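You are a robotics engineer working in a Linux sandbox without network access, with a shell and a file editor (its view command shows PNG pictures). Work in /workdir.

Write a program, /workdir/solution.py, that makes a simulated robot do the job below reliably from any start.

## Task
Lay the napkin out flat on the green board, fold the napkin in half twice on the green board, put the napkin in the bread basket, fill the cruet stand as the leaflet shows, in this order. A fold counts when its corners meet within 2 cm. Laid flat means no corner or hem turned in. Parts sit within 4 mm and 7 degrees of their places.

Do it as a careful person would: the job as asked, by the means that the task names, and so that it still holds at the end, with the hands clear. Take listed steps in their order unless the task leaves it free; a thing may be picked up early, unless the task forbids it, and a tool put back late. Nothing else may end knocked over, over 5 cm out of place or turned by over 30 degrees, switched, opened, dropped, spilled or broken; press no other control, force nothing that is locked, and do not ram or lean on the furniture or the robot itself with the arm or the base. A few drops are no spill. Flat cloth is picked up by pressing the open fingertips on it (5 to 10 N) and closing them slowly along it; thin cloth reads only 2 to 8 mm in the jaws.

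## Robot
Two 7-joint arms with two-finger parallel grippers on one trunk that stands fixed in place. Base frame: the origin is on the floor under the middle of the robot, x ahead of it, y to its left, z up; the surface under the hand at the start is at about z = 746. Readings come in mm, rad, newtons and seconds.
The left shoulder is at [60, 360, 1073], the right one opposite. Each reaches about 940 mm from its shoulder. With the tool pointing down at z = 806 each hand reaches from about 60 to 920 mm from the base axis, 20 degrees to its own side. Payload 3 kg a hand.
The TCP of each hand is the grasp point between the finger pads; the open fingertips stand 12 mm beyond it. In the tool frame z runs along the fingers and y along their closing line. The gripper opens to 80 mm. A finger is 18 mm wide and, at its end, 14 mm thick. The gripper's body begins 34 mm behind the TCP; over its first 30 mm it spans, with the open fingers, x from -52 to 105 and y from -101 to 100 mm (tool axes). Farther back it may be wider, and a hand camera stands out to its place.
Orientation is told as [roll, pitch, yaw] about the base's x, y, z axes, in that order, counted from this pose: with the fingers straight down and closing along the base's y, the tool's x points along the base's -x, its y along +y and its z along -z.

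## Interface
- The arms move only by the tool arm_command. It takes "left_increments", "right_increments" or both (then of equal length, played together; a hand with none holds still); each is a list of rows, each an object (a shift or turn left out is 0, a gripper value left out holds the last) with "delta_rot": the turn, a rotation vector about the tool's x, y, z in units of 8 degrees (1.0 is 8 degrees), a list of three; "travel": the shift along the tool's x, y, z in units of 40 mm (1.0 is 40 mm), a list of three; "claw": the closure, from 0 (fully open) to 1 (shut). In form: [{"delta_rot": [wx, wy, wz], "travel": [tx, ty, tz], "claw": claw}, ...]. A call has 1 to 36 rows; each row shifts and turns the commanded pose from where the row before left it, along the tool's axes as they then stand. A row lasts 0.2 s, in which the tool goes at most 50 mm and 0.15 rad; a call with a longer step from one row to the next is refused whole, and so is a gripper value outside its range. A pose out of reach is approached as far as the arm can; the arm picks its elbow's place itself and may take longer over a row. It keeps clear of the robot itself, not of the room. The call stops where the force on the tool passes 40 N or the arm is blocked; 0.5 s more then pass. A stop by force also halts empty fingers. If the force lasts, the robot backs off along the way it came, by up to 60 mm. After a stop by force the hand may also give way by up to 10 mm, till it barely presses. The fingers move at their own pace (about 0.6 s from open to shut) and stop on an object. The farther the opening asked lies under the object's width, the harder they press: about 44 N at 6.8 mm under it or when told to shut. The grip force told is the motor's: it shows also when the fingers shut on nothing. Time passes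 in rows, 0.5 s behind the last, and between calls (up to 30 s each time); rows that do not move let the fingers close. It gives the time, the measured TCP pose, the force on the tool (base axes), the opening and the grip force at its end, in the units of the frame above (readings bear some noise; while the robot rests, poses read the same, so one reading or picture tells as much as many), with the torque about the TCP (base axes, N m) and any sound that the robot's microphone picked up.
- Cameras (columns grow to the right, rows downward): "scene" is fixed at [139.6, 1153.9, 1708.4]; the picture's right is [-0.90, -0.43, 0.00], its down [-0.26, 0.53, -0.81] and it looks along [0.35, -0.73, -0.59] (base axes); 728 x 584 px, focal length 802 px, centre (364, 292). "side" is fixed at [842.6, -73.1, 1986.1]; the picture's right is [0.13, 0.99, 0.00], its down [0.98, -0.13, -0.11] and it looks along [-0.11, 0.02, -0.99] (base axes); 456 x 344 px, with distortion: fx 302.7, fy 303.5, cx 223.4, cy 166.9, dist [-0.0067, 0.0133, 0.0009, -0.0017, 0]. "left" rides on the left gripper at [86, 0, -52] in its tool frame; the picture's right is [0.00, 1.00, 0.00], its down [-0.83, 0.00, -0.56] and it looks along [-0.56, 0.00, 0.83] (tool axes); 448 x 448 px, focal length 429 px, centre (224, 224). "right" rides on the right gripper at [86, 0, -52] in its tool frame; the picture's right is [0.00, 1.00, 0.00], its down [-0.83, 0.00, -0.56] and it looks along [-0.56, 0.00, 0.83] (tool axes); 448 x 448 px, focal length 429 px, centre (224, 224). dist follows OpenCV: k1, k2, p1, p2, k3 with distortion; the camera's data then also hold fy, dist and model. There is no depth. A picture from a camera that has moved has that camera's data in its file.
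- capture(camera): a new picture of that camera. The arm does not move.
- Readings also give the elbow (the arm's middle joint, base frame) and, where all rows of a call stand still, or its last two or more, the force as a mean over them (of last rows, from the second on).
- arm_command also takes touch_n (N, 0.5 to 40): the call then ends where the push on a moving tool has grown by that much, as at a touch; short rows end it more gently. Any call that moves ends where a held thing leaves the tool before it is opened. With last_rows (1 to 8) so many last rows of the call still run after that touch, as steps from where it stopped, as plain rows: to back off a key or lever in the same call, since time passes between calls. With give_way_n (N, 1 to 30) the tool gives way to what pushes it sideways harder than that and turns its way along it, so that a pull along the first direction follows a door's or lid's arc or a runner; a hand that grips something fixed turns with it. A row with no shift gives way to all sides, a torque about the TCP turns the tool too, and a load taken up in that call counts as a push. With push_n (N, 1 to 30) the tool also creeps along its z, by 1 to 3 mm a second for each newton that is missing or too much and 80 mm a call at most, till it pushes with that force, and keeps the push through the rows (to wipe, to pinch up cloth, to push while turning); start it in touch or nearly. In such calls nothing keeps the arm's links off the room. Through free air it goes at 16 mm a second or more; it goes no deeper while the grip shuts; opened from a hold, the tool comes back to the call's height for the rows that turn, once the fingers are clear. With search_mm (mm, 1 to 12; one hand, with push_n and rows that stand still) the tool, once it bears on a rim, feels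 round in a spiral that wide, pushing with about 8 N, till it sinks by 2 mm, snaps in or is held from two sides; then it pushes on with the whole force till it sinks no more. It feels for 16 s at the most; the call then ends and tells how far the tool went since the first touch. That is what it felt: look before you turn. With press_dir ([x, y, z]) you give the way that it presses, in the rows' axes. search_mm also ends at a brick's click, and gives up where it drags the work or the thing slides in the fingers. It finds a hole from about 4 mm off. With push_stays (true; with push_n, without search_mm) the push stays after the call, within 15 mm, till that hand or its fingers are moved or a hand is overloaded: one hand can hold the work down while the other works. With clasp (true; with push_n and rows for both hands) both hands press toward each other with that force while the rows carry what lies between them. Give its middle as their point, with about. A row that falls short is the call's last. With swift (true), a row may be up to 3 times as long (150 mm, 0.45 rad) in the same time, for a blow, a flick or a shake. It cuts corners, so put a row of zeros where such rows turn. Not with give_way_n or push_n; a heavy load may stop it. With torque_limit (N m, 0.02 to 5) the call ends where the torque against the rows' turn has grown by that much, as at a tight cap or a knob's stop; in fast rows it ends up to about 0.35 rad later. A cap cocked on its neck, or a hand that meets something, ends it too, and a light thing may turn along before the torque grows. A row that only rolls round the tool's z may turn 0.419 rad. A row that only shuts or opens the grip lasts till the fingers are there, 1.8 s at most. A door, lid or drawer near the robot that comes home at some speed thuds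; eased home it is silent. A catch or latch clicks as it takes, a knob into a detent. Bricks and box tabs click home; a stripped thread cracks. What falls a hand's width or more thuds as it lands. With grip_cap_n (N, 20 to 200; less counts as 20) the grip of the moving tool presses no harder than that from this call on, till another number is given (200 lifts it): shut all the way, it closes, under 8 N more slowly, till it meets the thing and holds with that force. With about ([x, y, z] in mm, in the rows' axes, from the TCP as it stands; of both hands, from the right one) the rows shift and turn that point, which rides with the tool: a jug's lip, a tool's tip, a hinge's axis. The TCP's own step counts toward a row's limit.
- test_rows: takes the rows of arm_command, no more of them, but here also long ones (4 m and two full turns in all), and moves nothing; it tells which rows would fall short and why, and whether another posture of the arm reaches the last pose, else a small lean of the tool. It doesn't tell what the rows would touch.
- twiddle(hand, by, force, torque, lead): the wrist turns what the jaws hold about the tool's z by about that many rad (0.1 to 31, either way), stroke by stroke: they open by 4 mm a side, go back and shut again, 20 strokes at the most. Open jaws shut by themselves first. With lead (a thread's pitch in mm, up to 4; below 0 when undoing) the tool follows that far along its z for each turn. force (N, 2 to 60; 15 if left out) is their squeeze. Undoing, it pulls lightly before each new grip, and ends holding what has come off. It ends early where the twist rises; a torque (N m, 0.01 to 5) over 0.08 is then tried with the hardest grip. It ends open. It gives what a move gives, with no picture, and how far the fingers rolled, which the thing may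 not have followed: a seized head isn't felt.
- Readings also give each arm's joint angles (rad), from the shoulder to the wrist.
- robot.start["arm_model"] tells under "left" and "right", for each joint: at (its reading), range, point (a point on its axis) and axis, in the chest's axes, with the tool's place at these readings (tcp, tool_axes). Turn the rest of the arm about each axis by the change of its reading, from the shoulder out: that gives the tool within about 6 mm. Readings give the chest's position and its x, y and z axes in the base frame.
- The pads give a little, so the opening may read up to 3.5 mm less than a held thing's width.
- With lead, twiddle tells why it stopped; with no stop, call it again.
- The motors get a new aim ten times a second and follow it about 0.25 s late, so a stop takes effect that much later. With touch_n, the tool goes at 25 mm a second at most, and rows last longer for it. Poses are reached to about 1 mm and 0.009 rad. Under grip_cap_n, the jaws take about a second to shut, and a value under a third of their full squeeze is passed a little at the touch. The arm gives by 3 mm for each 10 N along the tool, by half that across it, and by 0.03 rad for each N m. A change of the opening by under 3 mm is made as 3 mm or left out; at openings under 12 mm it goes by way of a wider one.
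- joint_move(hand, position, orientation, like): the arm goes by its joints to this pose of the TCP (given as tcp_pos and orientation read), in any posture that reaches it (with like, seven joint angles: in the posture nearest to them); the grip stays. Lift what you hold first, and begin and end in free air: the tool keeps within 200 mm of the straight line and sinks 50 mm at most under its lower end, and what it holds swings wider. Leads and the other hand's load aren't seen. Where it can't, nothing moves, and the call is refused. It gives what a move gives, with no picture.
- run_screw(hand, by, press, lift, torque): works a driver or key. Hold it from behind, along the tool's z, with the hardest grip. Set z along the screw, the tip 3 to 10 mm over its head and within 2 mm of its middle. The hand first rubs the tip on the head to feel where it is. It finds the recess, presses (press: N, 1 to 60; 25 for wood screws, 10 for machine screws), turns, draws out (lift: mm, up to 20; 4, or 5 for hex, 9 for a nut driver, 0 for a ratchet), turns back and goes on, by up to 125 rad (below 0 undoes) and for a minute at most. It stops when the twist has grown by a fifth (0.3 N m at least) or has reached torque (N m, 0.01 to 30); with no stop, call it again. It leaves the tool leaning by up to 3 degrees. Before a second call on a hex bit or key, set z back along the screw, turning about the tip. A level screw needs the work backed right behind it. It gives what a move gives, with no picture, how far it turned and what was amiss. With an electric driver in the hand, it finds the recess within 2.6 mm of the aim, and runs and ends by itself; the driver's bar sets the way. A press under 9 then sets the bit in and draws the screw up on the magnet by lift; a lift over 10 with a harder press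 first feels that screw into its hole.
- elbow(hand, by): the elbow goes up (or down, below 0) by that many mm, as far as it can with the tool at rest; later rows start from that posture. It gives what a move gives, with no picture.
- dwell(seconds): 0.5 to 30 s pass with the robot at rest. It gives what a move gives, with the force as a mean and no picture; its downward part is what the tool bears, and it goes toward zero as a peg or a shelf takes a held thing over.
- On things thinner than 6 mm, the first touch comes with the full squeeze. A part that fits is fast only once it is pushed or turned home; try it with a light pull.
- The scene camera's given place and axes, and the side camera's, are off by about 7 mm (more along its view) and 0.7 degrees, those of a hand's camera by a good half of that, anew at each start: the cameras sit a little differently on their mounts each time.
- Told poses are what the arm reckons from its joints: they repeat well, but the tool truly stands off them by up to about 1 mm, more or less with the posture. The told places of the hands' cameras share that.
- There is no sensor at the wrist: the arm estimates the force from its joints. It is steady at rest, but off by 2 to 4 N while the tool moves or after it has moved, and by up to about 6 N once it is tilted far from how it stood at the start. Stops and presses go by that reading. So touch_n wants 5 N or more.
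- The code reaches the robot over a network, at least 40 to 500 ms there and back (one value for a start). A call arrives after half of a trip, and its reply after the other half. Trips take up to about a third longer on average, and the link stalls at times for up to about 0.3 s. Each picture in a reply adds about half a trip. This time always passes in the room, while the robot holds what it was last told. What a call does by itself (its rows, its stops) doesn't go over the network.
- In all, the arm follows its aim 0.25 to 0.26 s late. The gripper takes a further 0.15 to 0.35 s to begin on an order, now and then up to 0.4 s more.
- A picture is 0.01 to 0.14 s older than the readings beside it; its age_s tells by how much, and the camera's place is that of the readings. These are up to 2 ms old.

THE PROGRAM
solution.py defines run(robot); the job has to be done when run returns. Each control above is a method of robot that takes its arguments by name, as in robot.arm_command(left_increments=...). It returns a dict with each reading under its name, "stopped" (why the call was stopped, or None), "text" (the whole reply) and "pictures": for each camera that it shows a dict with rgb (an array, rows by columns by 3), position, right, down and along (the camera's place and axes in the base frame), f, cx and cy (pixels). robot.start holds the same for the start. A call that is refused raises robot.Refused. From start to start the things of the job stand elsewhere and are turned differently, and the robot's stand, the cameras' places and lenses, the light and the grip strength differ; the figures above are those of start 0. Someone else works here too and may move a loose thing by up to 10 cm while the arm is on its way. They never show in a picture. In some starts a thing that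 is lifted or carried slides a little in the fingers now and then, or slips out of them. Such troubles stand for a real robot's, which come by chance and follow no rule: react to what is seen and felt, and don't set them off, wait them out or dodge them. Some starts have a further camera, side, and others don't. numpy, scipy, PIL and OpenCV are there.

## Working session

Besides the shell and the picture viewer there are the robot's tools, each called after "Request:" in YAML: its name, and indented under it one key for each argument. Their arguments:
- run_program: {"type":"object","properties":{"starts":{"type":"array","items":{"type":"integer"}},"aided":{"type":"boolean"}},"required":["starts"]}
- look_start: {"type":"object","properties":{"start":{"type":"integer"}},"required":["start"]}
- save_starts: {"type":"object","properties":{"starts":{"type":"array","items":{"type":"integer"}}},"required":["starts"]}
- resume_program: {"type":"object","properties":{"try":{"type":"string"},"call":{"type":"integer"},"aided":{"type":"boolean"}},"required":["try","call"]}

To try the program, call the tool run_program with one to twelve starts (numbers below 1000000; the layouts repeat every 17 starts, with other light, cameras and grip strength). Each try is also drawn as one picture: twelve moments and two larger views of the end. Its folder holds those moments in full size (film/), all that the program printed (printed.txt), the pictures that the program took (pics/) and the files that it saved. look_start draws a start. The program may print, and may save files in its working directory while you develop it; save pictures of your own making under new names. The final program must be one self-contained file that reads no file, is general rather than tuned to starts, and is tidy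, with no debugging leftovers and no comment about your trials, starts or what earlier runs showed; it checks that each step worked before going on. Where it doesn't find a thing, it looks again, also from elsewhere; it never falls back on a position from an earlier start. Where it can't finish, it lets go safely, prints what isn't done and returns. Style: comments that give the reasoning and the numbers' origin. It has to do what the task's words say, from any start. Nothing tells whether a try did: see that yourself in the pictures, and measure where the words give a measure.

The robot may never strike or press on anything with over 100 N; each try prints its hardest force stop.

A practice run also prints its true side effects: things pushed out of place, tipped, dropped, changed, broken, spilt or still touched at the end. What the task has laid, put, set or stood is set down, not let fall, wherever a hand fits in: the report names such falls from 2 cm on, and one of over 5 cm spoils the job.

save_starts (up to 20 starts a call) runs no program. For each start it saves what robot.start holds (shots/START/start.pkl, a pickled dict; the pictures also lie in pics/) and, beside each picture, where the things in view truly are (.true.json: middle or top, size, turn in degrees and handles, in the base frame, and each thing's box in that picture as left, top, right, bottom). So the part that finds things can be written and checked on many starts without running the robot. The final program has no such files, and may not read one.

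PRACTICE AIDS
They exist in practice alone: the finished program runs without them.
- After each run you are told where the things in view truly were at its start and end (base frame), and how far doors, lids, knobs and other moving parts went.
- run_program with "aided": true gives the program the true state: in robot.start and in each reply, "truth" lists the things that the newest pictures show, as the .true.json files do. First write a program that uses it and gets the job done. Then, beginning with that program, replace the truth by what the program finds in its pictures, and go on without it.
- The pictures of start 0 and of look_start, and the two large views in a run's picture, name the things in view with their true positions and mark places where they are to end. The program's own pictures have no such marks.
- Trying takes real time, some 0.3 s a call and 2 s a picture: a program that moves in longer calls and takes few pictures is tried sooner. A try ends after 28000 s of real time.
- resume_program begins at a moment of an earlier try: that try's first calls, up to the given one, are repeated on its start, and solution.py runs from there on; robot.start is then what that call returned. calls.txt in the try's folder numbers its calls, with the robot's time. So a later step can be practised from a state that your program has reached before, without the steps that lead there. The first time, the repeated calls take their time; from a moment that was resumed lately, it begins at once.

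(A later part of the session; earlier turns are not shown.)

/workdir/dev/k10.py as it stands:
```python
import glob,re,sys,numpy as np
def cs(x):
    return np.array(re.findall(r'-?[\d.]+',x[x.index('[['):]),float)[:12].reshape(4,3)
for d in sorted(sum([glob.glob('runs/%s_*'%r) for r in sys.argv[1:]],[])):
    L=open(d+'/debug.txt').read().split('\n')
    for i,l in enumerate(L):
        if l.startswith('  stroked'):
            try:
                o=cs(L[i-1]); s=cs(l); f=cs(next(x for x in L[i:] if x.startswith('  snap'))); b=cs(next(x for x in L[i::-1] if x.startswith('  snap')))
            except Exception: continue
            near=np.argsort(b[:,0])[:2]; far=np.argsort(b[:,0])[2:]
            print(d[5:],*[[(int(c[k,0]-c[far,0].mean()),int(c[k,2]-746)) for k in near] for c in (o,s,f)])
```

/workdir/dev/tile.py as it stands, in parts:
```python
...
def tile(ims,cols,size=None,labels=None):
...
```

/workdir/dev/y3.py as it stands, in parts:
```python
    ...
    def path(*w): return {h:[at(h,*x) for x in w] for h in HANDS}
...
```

Request:
run_program:
  starts: [102,103,104,105,107,108,110,111,112,113,98,100]
  aided: true

```text
start 102: the program ran to its end; ended at 542 s after 242 calls; force stops 0; side effects: none; picture: runs/107_start102/film.png
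truly, at the start (base frame, mm): napkin middle [587.0, -308.0, 758.0], its own corners [[638.0, -294.0, 740.0], [674.0, -344.0, 762.0], [602.0, -391.0, 778.0], [512.0, -215.0, 741.0]], 29% lying open; green board top [645.0, 40.0, 746.0], turned 90.0 degrees; bread basket top [860.0, -351.0, 745.0], turned -89.0 degrees; cruet stand middle [739.0, 482.0, 796.0], turned -112.0 degrees; oil cruet middle [476.0, 279.0, 810.0], turned -132.0 degrees; chilli oil bottle middle [731.0, 284.0, 789.0], turned -150.0 degrees; vinegar cruet middle [606.0, 373.0, 810.0], turned -104.0 degrees; salt shaker middle [603.0, 553.0, 773.0], turned 129.0 degrees; toothpick holder middle [612.0, 479.0, 771.0], turned -154.0 degrees; pepper shaker middle [548.0, 302.0, 773.0], turned 99.0 degrees; bread basket middle [860.0, -351.0, 760.0], turned -89.0 degrees
truly, at the end (base frame, mm): napkin middle [634.0, -10.0, 767.0], its own corners [[543.0, 20.0, 757.0], [645.0, -5.0, 746.0], [546.0, -18.0, 756.0], [565.0, -23.0, 758.0]], 18% lying open; green board top [645.0, 40.0, 746.0], turned 90.0 degrees; bread basket top [860.0, -351.0, 745.0], turned -89.0 degrees; cruet stand middle [739.0, 482.0, 796.0], turned -112.0 degrees; oil cruet middle [476.0, 279.0, 810.0], turned -132.0 degrees; chilli oil bottle middle [731.0, 284.0, 789.0], turned -150.0 degrees; vinegar cruet middle [606.0, 373.0, 810.0], turned -104.0 degrees; salt shaker middle [603.0, 553.0, 773.0], turned 129.0 degrees; toothpick holder middle [612.0, 479.0, 771.0], turned -154.0 degrees; pepper shaker middle [548.0, 302.0, 773.0], turned 99.0 degrees

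start 103: the program ran to its end; ended at 548 s after 254 calls; force stops 0; side effects: none; picture: runs/107_start103/film.png
truly, at the start (base frame, mm): napkin middle [517.0, -332.0, 754.0], its own corners [[572.0, -309.0, 740.0], [622.0, -347.0, 741.0], [497.0, -435.0, 741.0], [394.0, -251.0, 741.0]], 38% lying open; green board top [595.0, -10.0, 746.0], turned 90.0 degrees; bread basket top [823.0, -386.0, 745.0], turned -80.0 degrees; cruet stand middle [721.0, 329.0, 796.0], turned -103.0 degrees; oil cruet middle [627.0, 480.0, 810.0], turned 80.0 degrees; chilli oil bottle middle [576.0, 228.0, 789.0], turned 62.0 degrees; vinegar cruet middle [504.0, 257.0, 810.0], turned 108.0 degrees; salt shaker middle [414.0, 334.0, 773.0], turned -135.0 degrees; toothpick holder middle [581.0, 392.0, 771.0], turned 175.0 degrees; pepper shaker middle [517.0, 369.0, 773.0], turned 29.0 degrees; cruet stand leaflet middle [940.0, 272.0, 873.0], turned -89.0 degrees
truly, at the end (base frame, mm): napkin middle [524.0, -69.0, 764.0], its own corners [[527.0, -27.0, 779.0], [496.0, -63.0, 749.0], [570.0, -46.0, 747.0], [550.0, -15.0, 752.0]], 18% lying open; green board top [595.0, -10.0, 746.0], turned 90.0 degrees; bread basket top [823.0, -386.0, 745.0], turned -80.0 degrees; cruet stand middle [721.0, 329.0, 796.0], turned -103.0 degrees; oil cruet middle [627.0, 480.0, 810.0], turned 80.0 degrees; chilli oil bottle middle [576.0, 228.0, 789.0], turned 62.0 degrees; vinegar cruet middle [504.0, 257.0, 810.0], turned 108.0 degrees; salt shaker middle [414.0, 334.0, 773.0], turned -135.0 degrees; toothpick holder middle [581.0, 392.0, 771.0], turned 175.0 degrees; pepper shaker middle [517.0, 369.0, 773.0], turned 29.0 degrees

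start 104: the program ran to its end; ended at 539 s after 238 calls; force stops 0; side effects: none; picture: runs/107_start104/film.png
truly, at the start (base frame, mm): napkin middle [582.0, -439.0, 754.0], its own corners [[635.0, -415.0, 741.0], [669.0, -494.0, 741.0], [516.0, -598.0, 741.0], [518.0, -307.0, 743.0]], 41% lying open; green board top [645.0, -60.0, 746.0], turned 90.0 degrees; bread basket top [864.0, -440.0, 745.0], turned -100.0 degrees; cruet stand middle [769.0, 334.0, 796.0], turned -94.0 degrees; oil cruet middle [607.0, 317.0, 810.0], turned 13.0 degrees; chilli oil bottle middle [558.0, 374.0, 789.0], turned -102.0 degrees; vinegar cruet middle [568.0, 180.0, 810.0], turned -47.0 degrees; salt shaker middle [675.0, 189.0, 773.0], turned -64.0 degrees; toothpick holder middle [649.0, 467.0, 771.0], turned 41.0 degrees; pepper shaker middle [465.0, 176.0, 773.0], turned -46.0 degrees
truly, at the end (base frame, mm): napkin middle [854.0, -449.0, 747.0], its own corners [[768.0, -512.0, 755.0], [765.0, -515.0, 746.0], [763.0, -511.0, 746.0], [767.0, -511.0, 752.0]], 26% lying open; green board top [645.0, -60.0, 746.0], turned 90.0 degrees; bread basket top [864.0, -440.0, 745.0], turned -100.0 degrees; cruet stand middle [769.0, 334.0, 796.0], turned -94.0 degrees; oil cruet middle [607.0, 317.0, 810.0], turned 13.0 degrees; chilli oil bottle middle [558.0, 374.0, 789.0], turned -102.0 degrees; vinegar cruet middle [568.0, 180.0, 810.0], turned -47.0 degrees; salt shaker middle [675.0, 189.0, 773.0], turned -64.0 degrees; toothpick holder middle [649.0, 467.0, 771.0], turned 41.0 degrees; pepper shaker middle [465.0, 176.0, 773.0], turned -46.0 degrees

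start 105: the program ran to its end; ended at 391 s after 193 calls; force stops 0; side effects: none; picture: runs/107_start105/film.png
truly, at the start (base frame, mm): napkin middle [575.0, -262.0, 759.0], its own corners [[617.0, -230.0, 740.0], [671.0, -297.0, 741.0], [623.0, -358.0, 741.0], [524.0, -200.0, 744.0]], 24% lying open; green board top [645.0, 90.0, 746.0], turned 90.0 degrees; bread basket top [871.0, -301.0, 745.0], turned -78.0 degrees; cruet stand middle [768.0, 439.0, 796.0], turned -4.0 degrees; oil cruet middle [602.0, 547.0, 810.0], turned 98.0 degrees; chilli oil bottle middle [603.0, 362.0, 789.0], turned 160.0 degrees; vinegar cruet middle [742.0, 582.0, 810.0], turned 174.0 degrees; salt shaker middle [548.0, 446.0, 773.0], turned 114.0 degrees; toothpick holder middle [535.0, 340.0, 771.0], turned -51.0 degrees; pepper shaker middle [664.0, 321.0, 773.0], turned -176.0 degrees
truly, at the end (base frame, mm): napkin middle [861.0, -286.0, 747.0], its own corners [[770.0, -234.0, 746.0], [766.0, -231.0, 749.0], [764.0, -235.0, 754.0], [767.0, -237.0, 757.0]], 26% lying open; green board top [645.0, 90.0, 746.0], turned 90.0 degrees; bread basket top [871.0, -301.0, 745.0], turned -78.0 degrees; cruet stand middle [768.0, 439.0, 796.0], turned -4.0 degrees; oil cruet middle [602.0, 547.0, 810.0], turned 98.0 degrees; chilli oil bottle middle [603.0, 362.0, 789.0], turned 160.0 degrees; vinegar cruet middle [742.0, 582.0, 810.0], turned 174.0 degrees; salt shaker middle [548.0, 446.0, 773.0], turned 114.0 degrees; toothpick holder middle [535.0, 340.0, 771.0], turned -51.0 degrees; pepper shaker middle [664.0, 321.0, 773.0], turned -176.0 degrees

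start 107: the program ran to its end; ended at 462 s after 203 calls; force stops 0; side effects: none; picture: runs/107_start107/film.png
truly, at the start (base frame, mm): napkin middle [533.0, -399.0, 755.0], its own corners [[599.0, -341.0, 741.0], [636.0, -435.0, 742.0], [475.0, -535.0, 741.0], [451.0, -281.0, 742.0]], 38% lying open; green board top [595.0, -60.0, 746.0], turned 90.0 degrees; bread basket top [843.0, -439.0, 745.0], turned -100.0 degrees; cruet stand middle [727.0, 286.0, 796.0], turned -85.0 degrees; oil cruet middle [497.0, 211.0, 810.0], turned 88.0 degrees; chilli oil bottle middle [605.0, 260.0, 789.0], turned 158.0 degrees; vinegar cruet middle [721.0, 442.0, 810.0], turned -142.0 degrees; salt shaker middle [466.0, 275.0, 773.0], turned 173.0 degrees; toothpick holder middle [398.0, 176.0, 771.0], turned -162.0 degrees; pepper shaker middle [563.0, 456.0, 773.0], turned -13.0 degrees; cruet stand leaflet middle [932.0, 288.0, 873.0], turned -89.0 degrees; bread basket middle [843.0, -439.0, 760.0], turned -100.0 degrees
truly, at the end (base frame, mm): napkin middle [829.0, -449.0, 747.0], its own corners [[740.0, -513.0, 746.0], [739.0, -513.0, 751.0], [745.0, -516.0, 751.0], [741.0, -510.0, 746.0]], 26% lying open; green board top [595.0, -60.0, 746.0], turned 90.0 degrees; bread basket top [843.0, -439.0, 745.0], turned -100.0 degrees; cruet stand middle [727.0, 286.0, 796.0], turned -85.0 degrees; oil cruet middle [497.0, 211.0, 810.0], turned 88.0 degrees; chilli oil bottle middle [605.0, 260.0, 789.0], turned 158.0 degrees; vinegar cruet middle [721.0, 442.0, 810.0], turned -142.0 degrees; salt shaker middle [466.0, 275.0, 773.0], turned 173.0 degrees; toothpick holder middle [398.0, 176.0, 771.0], turned -162.0 degrees; pepper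 shaker middle [563.0, 456.0, 773.0], turned -13.0 degrees

start 108: the program ran to its end; ended at 528 s after 252 calls; force stops 0; side effects: none; picture: runs/107_start108/film.png
truly, at the start (base frame, mm): napkin middle [572.0, -436.0, 756.0], its own corners [[604.0, -389.0, 741.0], [674.0, -405.0, 747.0], [611.0, -571.0, 741.0], [443.0, -385.0, 741.0]], 35% lying open; green board top [645.0, -60.0, 746.0], turned 90.0 degrees; bread basket top [893.0, -405.0, 745.0], turned -80.0 degrees; cruet stand middle [755.0, 294.0, 796.0], turned -76.0 degrees; oil cruet middle [625.0, 177.0, 810.0], turned -66.0 degrees; chilli oil bottle middle [542.0, 223.0, 789.0], turned 163.0 degrees; vinegar cruet middle [625.0, 353.0, 810.0], turned 170.0 degrees; salt shaker middle [519.0, 303.0, 773.0], turned -25.0 degrees; toothpick holder middle [574.0, 410.0, 771.0], turned 1.0 degrees; pepper shaker middle [633.0, 268.0, 773.0], turned 71.0 degrees
truly, at the end (base frame, mm): napkin middle [625.0, -99.0, 747.0], its own corners [[786.0, 70.0, 760.0], [455.0, 64.0, 747.0], [458.0, -265.0, 747.0], [792.0, -262.0, 747.0]], 98% lying open; green board top [645.0, -60.0, 746.0], turned 90.0 degrees; bread basket top [893.0, -405.0, 745.0], turned -80.0 degrees; cruet stand middle [755.0, 294.0, 796.0], turned -76.0 degrees; oil cruet middle [625.0, 177.0, 810.0], turned -66.0 degrees; chilli oil bottle middle [542.0, 223.0, 789.0], turned 163.0 degrees; vinegar cruet middle [625.0, 353.0, 810.0], turned 170.0 degrees; salt shaker middle [519.0, 303.0, 773.0], turned -25.0 degrees; toothpick holder middle [574.0, 410.0, 771.0], turned 1.0 degrees; pepper shaker middle [633.0, 268.0, 773.0], turned 71.0 degrees

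start 110: the program ran to its end; ended at 460 s after 222 calls; force stops 0; side effects: none; picture: runs/107_start110/film.png
truly, at the start (base frame, mm): napkin middle [607.0, -441.0, 756.0], its own corners [[656.0, -416.0, 741.0], [699.0, -469.0, 749.0], [631.0, -557.0, 741.0], [491.0, -367.0, 743.0]], 32% lying open; green board top [695.0, -60.0, 746.0], turned 90.0 degrees; bread basket top [929.0, -409.0, 745.0], turned -94.0 degrees; cruet stand middle [802.0, 292.0, 796.0], turned -20.0 degrees; oil cruet middle [637.0, 192.0, 810.0], turned 117.0 degrees; chilli oil bottle middle [563.0, 221.0, 789.0], turned 70.0 degrees; vinegar cruet middle [582.0, 325.0, 810.0], turned -96.0 degrees; salt shaker middle [635.0, 257.0, 773.0], turned -62.0 degrees; toothpick holder middle [822.0, 442.0, 771.0], turned -64.0 degrees; pepper shaker middle [703.0, 166.0, 773.0], turned -72.0 degrees; bread basket middle [929.0, -409.0, 760.0], turned -94.0 degrees
truly, at the end (base frame, mm): napkin middle [923.0, -428.0, 750.0], its own corners [[828.0, -479.0, 746.0], [832.0, -485.0, 751.0], [827.0, -480.0, 747.0], [827.0, -478.0, 747.0]], 25% lying open; green board top [695.0, -60.0, 746.0], turned 90.0 degrees; bread basket top [929.0, -409.0, 745.0], turned -94.0 degrees; cruet stand middle [802.0, 292.0, 796.0], turned -20.0 degrees; oil cruet middle [637.0, 192.0, 810.0], turned 117.0 degrees; chilli oil bottle middle [563.0, 221.0, 789.0], turned 70.0 degrees; vinegar cruet middle [582.0, 325.0, 810.0], turned -96.0 degrees; salt shaker middle [635.0, 257.0, 773.0], turned -62.0 degrees; toothpick holder middle [822.0, 442.0, 771.0], turned -64.0 degrees; pepper shaker middle [703.0, 166.0, 773.0], turned -72.0 degrees

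start 111: the program ran to its end; ended at 441 s after 190 calls; force stops 0; side effects: none; picture: runs/107_start111/film.png
truly, at the start (base frame, mm): napkin middle [486.0, -296.0, 758.0], its own corners [[546.0, -254.0, 741.0], [580.0, -345.0, 742.0], [464.0, -397.0, 741.0], [376.0, -181.0, 741.0]], 32% lying open; green board top [545.0, 40.0, 746.0], turned 90.0 degrees; bread basket top [761.0, -322.0, 745.0], turned -93.0 degrees; cruet stand middle [610.0, 370.0, 796.0], turned 86.0 degrees; oil cruet middle [571.0, 596.0, 810.0], turned 175.0 degrees; chilli oil bottle middle [484.0, 508.0, 789.0], turned -106.0 degrees; vinegar cruet middle [476.0, 271.0, 810.0], turned 38.0 degrees; salt shaker middle [479.0, 349.0, 773.0], turned -103.0 degrees; toothpick holder middle [569.0, 509.0, 771.0], turned -124.0 degrees; pepper shaker middle [406.0, 369.0, 773.0], turned 33.0 degrees; bread basket middle [761.0, -322.0, 760.0], turned -93.0 degrees; cruet stand leaflet middle [884.0, 258.0, 873.0], turned -91.0 degrees
truly, at the end (base frame, mm): napkin middle [754.0, -327.0, 747.0], its own corners [[676.0, -392.0, 754.0], [670.0, -391.0, 754.0], [670.0, -400.0, 756.0], [677.0, -404.0, 748.0]], 26% lying open; green board top [545.0, 40.0, 746.0], turned 90.0 degrees; bread basket top [761.0, -322.0, 745.0], turned -93.0 degrees; cruet stand middle [610.0, 370.0, 796.0], turned 86.0 degrees; oil cruet middle [571.0, 596.0, 810.0], turned 175.0 degrees; chilli oil bottle middle [484.0, 508.0, 789.0], turned -106.0 degrees; vinegar cruet middle [476.0, 271.0, 810.0], turned 38.0 degrees; salt shaker middle [479.0, 349.0, 773.0], turned -103.0 degrees; toothpick holder middle [569.0, 509.0, 771.0], turned -124.0 degrees; pepper shaker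 middle [406.0, 369.0, 773.0], turned 33.0 degrees

start 112: the program ran to its end; ended at 563 s after 268 calls; force stops 0; side effects: none; picture: runs/107_start112/film.png
truly, at the start (base frame, mm): napkin middle [404.0, -351.0, 756.0], its own corners [[445.0, -323.0, 741.0], [507.0, -377.0, 742.0], [435.0, -461.0, 741.0], [297.0, -278.0, 741.0]], 28% lying open; green board top [495.0, -10.0, 746.0], turned 90.0 degrees; bread basket top [742.0, -357.0, 745.0], turned -70.0 degrees; cruet stand middle [601.0, 306.0, 796.0], turned 109.0 degrees; oil cruet middle [494.0, 487.0, 810.0], turned 157.0 degrees; chilli oil bottle middle [312.0, 235.0, 789.0], turned -155.0 degrees; vinegar cruet middle [318.0, 295.0, 810.0], turned -21.0 degrees; salt shaker middle [368.0, 222.0, 773.0], turned 136.0 degrees; toothpick holder middle [398.0, 298.0, 771.0], turned -5.0 degrees; pepper shaker middle [375.0, 361.0, 773.0], turned -111.0 degrees; cruet stand leaflet middle [807.0, 253.0, 873.0], turned -88.0 degrees; bread basket middle [742.0, -357.0, 760.0], turned -70.0 degrees
truly, at the end (base frame, mm): napkin middle [376.0, -69.0, 749.0], its own corners [[264.0, -69.0, 745.0], [268.0, -77.0, 751.0], [261.0, -70.0, 748.0], [267.0, -61.0, 747.0]], 27% lying open; green board top [495.0, -10.0, 746.0], turned 90.0 degrees; bread basket top [742.0, -357.0, 745.0], turned -70.0 degrees; cruet stand middle [601.0, 306.0, 796.0], turned 109.0 degrees; oil cruet middle [494.0, 487.0, 810.0], turned 157.0 degrees; chilli oil bottle middle [312.0, 235.0, 789.0], turned -155.0 degrees; vinegar cruet middle [318.0, 295.0, 810.0], turned -21.0 degrees; salt shaker middle [368.0, 222.0, 773.0], turned 136.0 degrees; toothpick holder middle [398.0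, 298.0, 771.0], turned -5.0 degrees; pepper shaker middle [375.0, 361.0, 773.0], turned -111.0 degrees

start 113: the program ran to its end; ended at 557 s after 281 calls; force stops 0; side effects: none; picture: runs/107_start113/film.png
truly, at the start (base frame, mm): napkin middle [501.0, -315.0, 758.0], its own corners [[543.0, -286.0, 740.0], [549.0, -308.0, 755.0], [527.0, -441.0, 741.0], [413.0, -254.0, 741.0]], 28% lying open; green board top [595.0, 40.0, 746.0], turned 90.0 degrees; bread basket top [826.0, -308.0, 745.0], turned -100.0 degrees; cruet stand middle [723.0, 454.0, 796.0], turned -99.0 degrees; oil cruet middle [501.0, 363.0, 810.0], turned 180.0 degrees; chilli oil bottle middle [702.0, 269.0, 789.0], turned 107.0 degrees; vinegar cruet middle [556.0, 277.0, 810.0], turned 19.0 degrees; salt shaker middle [403.0, 345.0, 773.0], turned -177.0 degrees; toothpick holder middle [580.0, 519.0, 771.0], turned 144.0 degrees; pepper shaker middle [436.0, 277.0, 773.0], turned 39.0 degrees; cruet stand leaflet middle [934.0, 345.0, 873.0], turned -88.0 degrees
truly, at the end (base frame, mm): napkin middle [584.0, -2.0, 747.0], its own corners [[421.0, 160.0, 752.0], [751.0, 166.0, 747.0], [749.0, -163.0, 747.0], [422.0, -169.0, 747.0]], 98% lying open; green board top [595.0, 40.0, 746.0], turned 90.0 degrees; bread basket top [826.0, -308.0, 745.0], turned -100.0 degrees; cruet stand middle [723.0, 454.0, 796.0], turned -99.0 degrees; oil cruet middle [501.0, 363.0, 810.0], turned 180.0 degrees; chilli oil bottle middle [702.0, 269.0, 789.0], turned 107.0 degrees; vinegar cruet middle [556.0, 277.0, 810.0], turned 19.0 degrees; salt shaker middle [403.0, 345.0, 773.0], turned -177.0 degrees; toothpick holder middle [580.0, 519.0, 771.0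], turned 144.0 degrees; pepper shaker middle [436.0, 277.0, 773.0], turned 39.0 degrees

start 98: the program ran to its end; ended at 549 s after 251 calls; force stops 0; side effects: none; picture: runs/107_start98/film.png
truly, at the start (base frame, mm): napkin middle [546.0, -238.0, 755.0], its own corners [[583.0, -183.0, 741.0], [628.0, -329.0, 741.0], [531.0, -365.0, 741.0], [430.0, -168.0, 741.0]], 36% lying open; green board top [595.0, 90.0, 746.0], turned 90.0 degrees; bread basket top [823.0, -303.0, 745.0], turned -77.0 degrees; cruet stand middle [701.0, 412.0, 796.0], turned -15.0 degrees; oil cruet middle [441.0, 413.0, 810.0], turned -151.0 degrees; chilli oil bottle middle [775.0, 554.0, 789.0], turned -111.0 degrees; vinegar cruet middle [550.0, 389.0, 810.0], turned -152.0 degrees; salt shaker middle [478.0, 319.0, 773.0], turned 144.0 degrees; toothpick holder middle [390.0, 322.0, 771.0], turned -107.0 degrees; pepper shaker middle [565.0, 469.0, 773.0], turned 9.0 degrees; bread basket middle [823.0, -303.0, 760.0], turned -77.0 degrees; cruet stand leaflet middle [935.0, 445.0, 873.0], turned -90.0 degrees
truly, at the end (base frame, mm): napkin middle [836.0, -291.0, 750.0], its own corners [[895.0, -201.0, 746.0], [890.0, -205.0, 755.0], [893.0, -203.0, 756.0], [891.0, -201.0, 750.0]], 25% lying open; green board top [595.0, 90.0, 746.0], turned 90.0 degrees; bread basket top [823.0, -303.0, 745.0], turned -77.0 degrees; cruet stand middle [701.0, 412.0, 796.0], turned -15.0 degrees; oil cruet middle [441.0, 413.0, 810.0], turned -151.0 degrees; chilli oil bottle middle [775.0, 554.0, 789.0], turned -111.0 degrees; vinegar cruet middle [550.0, 389.0, 810.0], turned -152.0 degrees; salt shaker middle [478.0, 319.0, 773.0], turned 144.0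 degrees; toothpick holder middle [390.0, 322.0, 771.0], turned -107.0 degrees; pepper shaker middle [565.0, 469.0, 773.0], turned 9.0 degrees

start 100: the program ran to its end; ended at 567 s after 239 calls; force stops 0; side effects: none; picture: runs/107_start100/film.png
truly, at the start (base frame, mm): napkin middle [520.0, -363.0, 755.0], its own corners [[562.0, -326.0, 741.0], [614.0, -353.0, 763.0], [555.0, -494.0, 741.0], [395.0, -347.0, 741.0]], 33% lying open; green board top [595.0, -10.0, 746.0], turned 90.0 degrees; bread basket top [873.0, -367.0, 745.0], turned -100.0 degrees; cruet stand middle [697.0, 329.0, 796.0], turned 1.0 degrees; oil cruet middle [412.0, 257.0, 810.0], turned -17.0 degrees; chilli oil bottle middle [529.0, 242.0, 789.0], turned -90.0 degrees; vinegar cruet middle [598.0, 461.0, 810.0], turned -171.0 degrees; salt shaker middle [535.0, 468.0, 773.0], turned 83.0 degrees; toothpick holder middle [494.0, 321.0, 771.0], turned 10.0 degrees; pepper shaker middle [569.0, 346.0, 773.0], turned -65.0 degrees; bread basket middle [873.0, -367.0, 760.0], turned -100.0 degrees
truly, at the end (base frame, mm): napkin middle [864.0, -369.0, 747.0], its own corners [[780.0, -433.0, 749.0], [775.0, -436.0, 746.0], [776.0, -436.0, 747.0], [774.0, -428.0, 747.0]], 26% lying open; green board top [595.0, -10.0, 746.0], turned 90.0 degrees; bread basket top [873.0, -367.0, 745.0], turned -100.0 degrees; cruet stand middle [697.0, 329.0, 796.0], turned 1.0 degrees; oil cruet middle [412.0, 257.0, 810.0], turned -17.0 degrees; chilli oil bottle middle [529.0, 242.0, 789.0], turned -90.0 degrees; vinegar cruet middle [598.0, 461.0, 810.0], turned -171.0 degrees; salt shaker middle [535.0, 468.0, 773.0], turned 83.0 degrees; toothpick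 holder middle [494.0, 321.0, 771.0], turned 10.0 degrees; pepper shaker middle [569.0, 346.0, 773.0], turned -65.0 degrees
```

```bash
cd /workdir; python dev/k9.py 107 | cut -c1-170; python dev/k10.py 107; grep "SERVED\|^beyond\|!!\|^play" runs/107_*/debug.txt | sed 's/runs.107_start//; s/.debug.txt//' | cut -c1-170;  for d in runs/107_*; do grep -B4 -A14 "basket plans" $d/debug.txt | grep "snap\|^scoop" | head -3 | sed "s/^/$(basename $d) /" | cut -c1-130; done
```

```text
107_100 L1 w 2.50 1.70 mv 1.00 0.00 true [1 1] e [-7  6  1  5] err 12 | [-0.16 0.39] [3.6 5.2] [5.9 1.73 2.50 1.03] 1.46 0.22
107_100 L2 w 2.50 2.80 mv -4.0 0.00 true [-4 -4] e [-5 -4  0 -8] err 13 | [-0.30 -1.00] [4.0 -0.33] [1.96 2.70 2.32 2.02] 0.92 0.15
107_102 L1 w 1.60 1.60 mv 1.00 0.00 true [1 0] e [-3  0  2  5] err 5 | [-2.47 0.14] [0.42 3.3] [3.0 1.07 2.31 1.07] 2.01 0.15
107_102 L2 w 2.40 2.40 mv 0.00 3.0 true [-2 -2] e [10 -6  9 -7] err 17 | [0.62 3.3] [2.39 6.4] [9.3 1.93 3.9 2.81] 1.07 0.26
107_104 L1 w 2.00 1.70 mv -7.0 -3.0 true [-7 -2] e [ 3 -5 -3 -4] err 6 | [0.36 0.96] [2.45 -0.56] [1.19 3.2 2.93 1.45] 2.89 0.14
107_104 L2 w 2.50 2.50 mv -7.0 -9.0 true [-6 -7] e [ 0 -3 -3 -2] err 6 | [1.66 -1.51] [1.71 -1.43] [1.15 1.70 2.35 1.70] 1.16 0.16
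107_105 L1 w 1.70 1.70 mv -6.0 -3.0 true [-7 -2] e [ 7 -1  0 -4] err 7 | [1.25 -0.42] [7.3 -1.55] [0.19 5.3 4.0 0.64] 2.19 0.16
107_105 L2 w 2.50 2.50 mv -3.0 -2.00 true [-3 -2] e [ 0  2  1 -3] err 6 | [3.4 -2.81] [1.43 1.30] [1.85 1.14 2.52 1.11] 1.44 0.14
107_107 L1 w 1.80 1.80 mv 2.00 -1.00 true [ 2 -1] e [-2  2  6  2] err 6 | [-1.01 -0.30] [7.1 0.14] [1.21 2.30 3.4 1.73] 1.89 0.15
107_107 L2 w 2.90 2.60 mv 0.00 -1.00 true [-1 -1] e [-3  2  2  6] err 10 | [6.5 -3.3] [1.88 1.93] [2.38 3.5 1.31 1.49] 1.11 0.21
107_110 L1 w 1.90 1.90 mv -3.0 0.00 true [0 0] e [ 1  0 -1 -1] err 4 | [1.50 3.5] [3.9 -2.51] [0.12 3.9 3.0 4.1] 1.16 0.13
107_110 L2 w 2.40 2.20 mv -5.0 -5.0 true [-2 -2] e [ 2  0 -2  3] err 7 | [0.62 -2.60] [-0.04 -2.85] [2.23 1.64 1.94 0.36] 0.99 0.13
107_111 L1 w 1.70 1.70 mv 3.0 2.00 true [1 0] e [-3  2 -3 -7] err 8 | [-0.89 -0.97] [3.8 -0.28] [4.3 1.08 4.2 0.52] 1.30 0.16
107_111 L2 w 2.40 2.40 mv -3.0 0.00 true [-1 -2] e [  0 -14   3  -9] err 17 | [5.1 -4.5] [1.57 8.0] [5.4 2.84 2.17 2.96] 2.41 0.21
107_112 L1 w 2.10 1.70 mv -8.0 -3.0 true [-8 -3] e [ 1  5 -7 -5] err 9 | [6.6 -0.92] [6.8 0.70] [0.55 4.3 2.33 3.7] 2.25 0.18
107_112 L2 w 2.30 1.90 mv 2.00 0.00 true [3 2] e [  3   4 -10  10] err 15 | [1.53 1.82] [-4.9 -5.4] [0.94 0.49 2.10 2.84] 0.95 0.15
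107_98 L1 w 1.70 1.70 mv 1.00 1.00 true [0 0] e [0 0 4 1] err 6 | [-0.77 -0.88] [3.8 -3.6] [1.36 1.84 2.77 0.31] 1.81 0.13
107_98 L2 w 2.90 2.30 mv 1.00 0.00 true [0 0] e [ 0 -2  2  2] err 9 | [4.7 -2.94] [3.8 0.98] [1.88 1.95 1.86 0.62] 1.16 0.13
107_start100 [(3, 2), (-8, 7)] [(3, 2), (-8, 7)] [(3, 2), (-8, 7)]
107_start102 [(11, 3), (7, 3)] [(11, 3), (7, 3)] [(11, 3), (7, 3)]
107_start104 [(-1, 5), (-1, 5)] [(-1, 5), (-1, 5)] [(-1, 5), (-1, 5)]
107_start105 [(-1, 4), (2, 3)] [(-1, 4), (2, 3)] [(-1, 4), (2, 3)]
107_start107 [(2, 6), (-3, 6)] [(2, 6), (-3, 6)] [(2, 6), (-3, 6)]
107_start110 [(2, 2), (-2, 7)] [(2, 2), (-2, 7)] [(2, 2), (-2, 7)]
107_start111 [(3, 12), (-10, 25)] [(5, 2), (-6, 12)] [(6, 2), (-3, 11)]
107_start112 [(0, 3), (-7, 5)] [(0, 3), (-7, 5)] [(0, 3), (-7, 5)]
107_start98 [(0, 19), (0, 18)] [(0, 10), (2, 9)] [(0, 10), (2, 9)]
100:beyond [6.1 0.00]
100:beyond [3.6 11.1]
102:beyond [2.49 3.1]
102:beyond [9.1 18.3]
103:  !! 69  [right(row 5: joint 5, 6, 7 at its end (1 is at the shoulder); sho] sw [3 -9]
103:  !! 70  [right(row 1: joint 5, 6, 7 at its end (1 is at the shoulder); sho] sw [3 -9]
103:  !! 123 row 3 (right hand): the held thing left the tool [] sw [4 5]
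103:play stopped in row 3 (right hand): the held thing left the tool; {'right'} {right:[569 -93 774 90 0.29 0.00]}
104:beyond [8.8 0.56]
104:beyond [9.4 4.3]
104:SERVED 538
105:beyond [9.4 6.0]
105:beyond [10.6 2.71]
105:SERVED 391
107:beyond [3.8 11.4]
107:beyond [7.8 5.0]
107:SERVED 462
110:beyond [3.2 8.2]
110:beyond [7.8 6.3]
110:SERVED 459
111:beyond [2.25 1.72]
111:beyond [6.8 8.1]
111:SERVED 441
112:  !! 13 row 10 (right hand): the held thing left the tool [] sw [-1 1]
112:beyond [8.0 5.1]
112:beyond [6.3 9.3]
113:  !! 65 row 3 (right hand): the held thing left the tool [] sw [-23 1]
113:play stopped in row 3 (right hand): the held thing left the tool; {'right'} {left:[359 112 807 -90 19.9 -0.06] right:[359 -113 806 90 19.6 -0.32]}
98:beyond [0.00 2.41]
98:beyond [16.2 10.2]
98:SERVED 549
107_start100   snap 12 #224 0.27 [[331 -76 744] [324 -70 732] [325 -75 738] [328 -65 738]] 763
107_start100 scoop None [3.1] [0.00] [[0.16 2.53 -1.86 0.31]]
107_start100   snap 13 #239 0.26 [[780 -433 749] [775 -436 746] [776 -436 747] [774 -428 747]] 760
107_start102   snap 8 #184 0.27 [[384 -19.0 741] [384 -24.0 741] [384 -30 738] [386 -34 740]] 767
107_start102 scoop None [3.2] [0.00] [[0.30 2.36 -1.66 0.37]]
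107_start102   snap 9 #200 0.24 [[779 -266 748] [774 -272 748] [772 -272 746] [770 -277 746]] 773
107_start104   snap 12 #223 0.27 [[375 -119 741] [373 -120 733] [373 -118 733] [374 -119 740]] 759
107_start104 scoop None [3.4] [0.00] [[0.58 2.52 -1.98 0.43]]
107_start104   snap 13 #238 0.26 [[768 -512 755] [765 -515 746] [763 -511 746] [767 -511 752]] 758
107_start105   snap 8 #178 0.27 [[380 29.0 738] [377 31 739] [375 29.0 739] [381 31 741]] 758
107_start105 scoop None [3.4] [0.00] [[0.25 2.27 -1.48 0.39]]
107_start105   snap 9 #193 0.26 [[770 -234 746] [766 -231 749] [764 -235 754] [767 -237 757]] 758
107_start107   snap 11 #188 0.26 [[322 -116 732] [319 -114 737] [322 -119 739] [326 -111 733]] 761
107_start107 scoop None [3.6] [0.00] [[0.43 2.61 -2.00 0.40]]
107_start107   snap 12 #203 0.26 [[740 -513 746] [739 -513 751] [745 -516 751] [741 -510 746]] 760
107_start110   snap 11 #207 0.26 [[424 -110 733] [423 -113 741] [423 -109 735] [425 -109 734]] 760
107_start110 scoop None [3.5] [0.00] [[-0.10 2.37 -1.93 0.13]]
107_start110   snap 12 #222 0.25 [[828 -479 746] [832 -485 751] [827 -480 747] [827 -478 747]] 763
107_start111   snap 9 #175 0.26 [[288 -16.0 744] [283 -10.0 741] [277 -18.0 741] [280 -24.0 739]] 764
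107_start111 scoop None [3.1] [0.00] [[0.48 2.52 -1.68 0.48]]
107_start111   snap 10 #190 0.26 [[676 -392 754] [670 -391 754] [670 -400 756] [677 -404 748]] 760
107_start98   snap 12 #235 0.27 [[324 38 735] [321 35 744] [319 38 743] [321 34 740]] 759
107_start98 scoop None [3.4] [0.00] [[0.33 2.34 -1.51 0.45]]
107_start98   snap 13 #251 0.25 [[895 -201 746] [890 -205 755] [893 -203 756] [891 -201 750]] 766
```

```bash
cd /workdir; grep -h "in basket \[-\?[0-9.]\{1,4\} -\?[0-9.]\{1,4\}\]" runs/107_*/debug.txt; grep -A12 "basket plans" runs/107_start102/debug.txt | cut -c1-200; for s in 103 108 113; do echo == $s; grep "^t \|^pinch\|^lay\|^hem\|^scoop\|^catch\|^smooth" runs/107_start$s/debug.txt | cut -c1-110; done; python - <<'EOF'
import sys,cv2,glob; sys.path.insert(0,'dev'); from tile import tile
fs=[sorted(glob.glob('runs/107_start%d/n*.png'%s))[-1] for s in (100,104,105,107,110,111,98)]+['runs/107_start102/n09.png']
cv2.imwrite('view/a.png',tile([cv2.imread(f) for f in fs],4,400,[f.split('start')[1][:-4] for f in fs]))
EOF
```

```text
in basket [-478 222] [170 169 167 173] 0.14
in basket [-355 336] [168 173 172 170] 0.18
in basket [-1.13 14.5] [149 165 170 159] 6.6
in basket [-415 254] [172 165 165 173] 0.12
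in basket [-423 251] [171 166 165 172] 0.12
in basket [-8.0 -8.4] [159 159 157 161] 0.19
in basket [-294 407] [170 168 163 169] 0.14
in basket [-5.8 14.5] [158 168 168 168] 0.20
in basket [-446 245] [170 164 159 171] 0.15
in basket [-455 243] [162 163 170 170] 0.15
in basket [-7.4 -8.3] [170 158 162 170] 0.18
in basket [-401 261] [171 169 159 172] 0.13
in basket [-409 265] [168 159 171 171] 0.15
in basket [-3.2 -16.7] [167 162 166 166] 0.18
in basket [-383 284] [168 174 170 171] 0.25
in basket [-5.9 -1.75] [165 174 166 162] 0.23
in basket [-276 404] [170 168 165 170] 0.14
in basket [-252 397] [172 166 165 170] 0.15
in basket [-242 395] [168 167 170 170] 0.17
in basket [-277 406] [170 168 165 169] 0.16
in basket [-254 397] [166 166 170 170] 0.17
in basket [-293 409] [170 168 161 171] 0.21
in basket [-301 412] [167 160 171 169] 0.19
in basket [12.5 6.2] [158 171 167 151] 0.19
basket plans [343 432 559 167 257 347 168 258 348]
  snap 9 #200 0.24 [[779 -266 748] [774 -272 748] [772 -272 746] [770 -277 746]] 773
in basket [-1.13 14.5] [149 165 170 159] 6.6
  snap 10 #203 0.24 [[779 -266 748] [774 -272 748] [772 -272 746] [770 -277 746]] 773
t 459 area 0.22 
hem None 0 0
pinch [850 -331 758 45 3.00 0.11] [70] 2.00
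   true 0 212 [[529 24.0 1072] [552 -7.0 1231] [606 -49 1077] [573 38 966]]
   true 150 215 [[529 24.0 1072] [552 -7.0 1231] [606 -49 1077] [573 38 966]]
   true 122 218 [[544 33 1073] [549 -8.0 1231] [578 -71 1078] [592 21.0 967]]
   true 94 221 [[560 30 1073] [545 -7.0 1231] [545 -79 1078] [596 -1.00 967]]
   true 66 224 [[574 21.0 1072] [544 -4.0 1231] [509 -65 1077] [593 -26.0 967]]
   true 38 227 [[581 8.0 1072] [544 -1.00 1231] [484 -38 1077] [577 -42 967]]
== 103
t 26.1 area 0.36 
hem None 0 0
pinch [404 -372 754 2.39 0.00 0.00] [18.4] 2.20
catch True hang 322 yaw 80 -90 0 [524 60 1010] 67
lay 259 -1 {left:[718 82 774 -90 -20.0 0.00] right:[568 -177 774 90 -20.0 0.00]}
t 116 area 0.57 
hem [253 [432 -0.76] [453 -189]] 0 0
scoop None [0.00 2.00] [-4.0 -4.0] [[0.09 2.52 -2.10 0.24] [-0.29 2.50 -2.39 0.12]]
t 169 area 0.56 
hem None -1 1
pinch [359 16.5 754 -7.1 0.00 0.00] [21.2] 2.20
catch True hang 333 yaw 90 -90 12 [537 31 1006] 84
lay 264 -1 {left:[718 82 774 -90 -20.0 0.00] right:[565 -182 774 90 -20.0 0.00]}
t 261 area 0.37 
hem None 0 0
pinch [570 -93 760 90 0.00 0.00] [72] 0.40
t 286 area 0.34 
hem None 0 0
pinch [528 -137 760 27.5 0.00 0.00] [21.9] 7.3
catch True hang 369 yaw 30 -90 3 [553 57 978] 55
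lay 298 -1 {left:[718 82 774 -90 -20.0 0.00] right:[546 -216 774 89 -20.0 0.00]}
t 378 area 0.43 
hem None 0 0
pinch [510 -145 760 23.6 0.00 0.00] [21.3] 2.20
catch True hang 314 yaw 30 -90 -6 [594 53 1010] 72
lay 253 -1 {left:[718 82 774 -90 -20.0 0.00] right:[571 -171 774 90 -20.0 0.00]}
t 466 area 0.38 
hem None 0 0
pinch [600 -17.2 760 90 0.00 0.00] [73] 2.90
catch True hang 226 yaw -40 -70 -3 [519 41 1022] 37
== 108
t 26.8 area 0.33 
hem None 0 0
pinch [491 -521 754 74 0.00 0.00] [20.2] 2.00
catch True hang 298 yaw 70 -90 0 [584 72 998] 64
lay 242 -1 {left:[767 33 774 -90 -3.7 -7.6] right:[628 -209 774 90 -20.0 -0.07]}
t 112 area 0.44 
hem None 0 0
pinch [584 -39 760 32 0.00 0.00] [20.8] 3.4
catch True hang 243 yaw 100 -90 0 [544 71 1006] 67
catch True hang 248 yaw 100 -90 0 [547 63 1002] 83
catch False hang 425 yaw -10.0 90 0 [566 -36 1044] 85
lay 276 -1 {left:[767 33 774 -90 -3.7 -7.6] right:[768 -242 774 90 -17.0 0.42]}
t 283 area 0.40 
hem None 0 0
pinch [704 -243 760 90 0.00 0.00] [71] 1.70
catch False hang 421 yaw 150 -90 -6 [529 91 1074] 70
lay 260 -1 {left:[767 33 774 -90 -3.7 -7.6] right:[768 -226 774 90 -17.1 0.48]}
t 380 area 0.68 
hem [279 [587 99] [504 -99]] 0 0
scoop None [1.70 1.70] [0.00 5.5] [[-0.65 2.56 -0.26 -0.15] [0.22 2.59 -2.01 0.33]]
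lay 212 -1 {left:[767 27.3 774 -90 -3.7 -7.7] right:[768 -184 774 89 -14.2 1.37]}
t 436 area 0.91 [[338 301 336 300] [[26.0 0.50 1.87 1.86] 1.20]]
hem [338 [478 -216] [752 -217]] -1 1
t 462 area 0.90 [[298 330 306 334] [[1.90 0.75 2.57 26.7] 1.42]]
hem [332 [464 41] [475 -228]] -1 1.75
scoop None [2.00 2.00] [0.00 10.9] [[-0.53 2.38 -1.45 0.01] [-1.02 2.84 -0.62 -0.41]]
lay 266 1 {left:[477 32 774 -90 20.0 0.07] right:[478 -234 774 89 20.0 0.07]}
== 113
t 24.7 area 0.26 
hem None 0 0
pinch [429 -341 754 3.7 0.00 0.00] [19.2] 1.60
catch True hang 302 yaw 200 -90 0 [500 10.5 1018] 99
lay 239 -1 {left:[715 133 774 -90 -20.0 -0.01] right:[577 -107 774 90 -20.0 -0.01]}
t 121 area 0.56 
hem [285 [475 155] [442 -66]] 0 0
scoop None [0.80 1.80] [0.00 0.00] [[-1.02 2.76 -0.78 -0.45] [0.13 2.58 -2.01 0.29]]
t 170 area 0.56 
hem None -1 1
pinch [361 -21.2 754 4.8 0.00 0.00] [21.8] 2.90
catch True hang 290 yaw 70 -90 3 [550 45 1006] 36
catch False hang 397 yaw 30 90 -9 [579 -45 1078] 80
catch False hang 401 yaw 30 90 -21 [579 -48 1068] 91
lay 255 -1 {left:[715 133 774 -90 -20.0 -0.01] right:[716 -122 774 90 -20.0 -0.01]}
t 342 area 0.30 
hem None 0 0
pinch [513 102 760 90 0.00 0.00] [70] 4.2
catch True hang 213 yaw 90 -90 3 [570 44 990] 52
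catch False hang 405 yaw -170 90 9 [542 -73 1006] 53
lay 319 -1 {left:[595 133 774 -90 -20.0 -0.01] right:[596 -187 774 90 -20.0 -0.01]}
t 476 area 0.72 
hem [318 [351 64] [400 -189]] 0 0
t 494 area 0.72 
hem [317 [405 59] [458 -189]] 0 0.50
scoop None [2.10 1.80] [0.00 0.00] [[-0.20 2.57 -2.17 0.19] [-0.97 2.81 -0.62 -0.46]]
lay 251 1 {left:[425 133 774 -90 20.0 0.01] right:[426 -118 774 90 20.0 0.01]}
```

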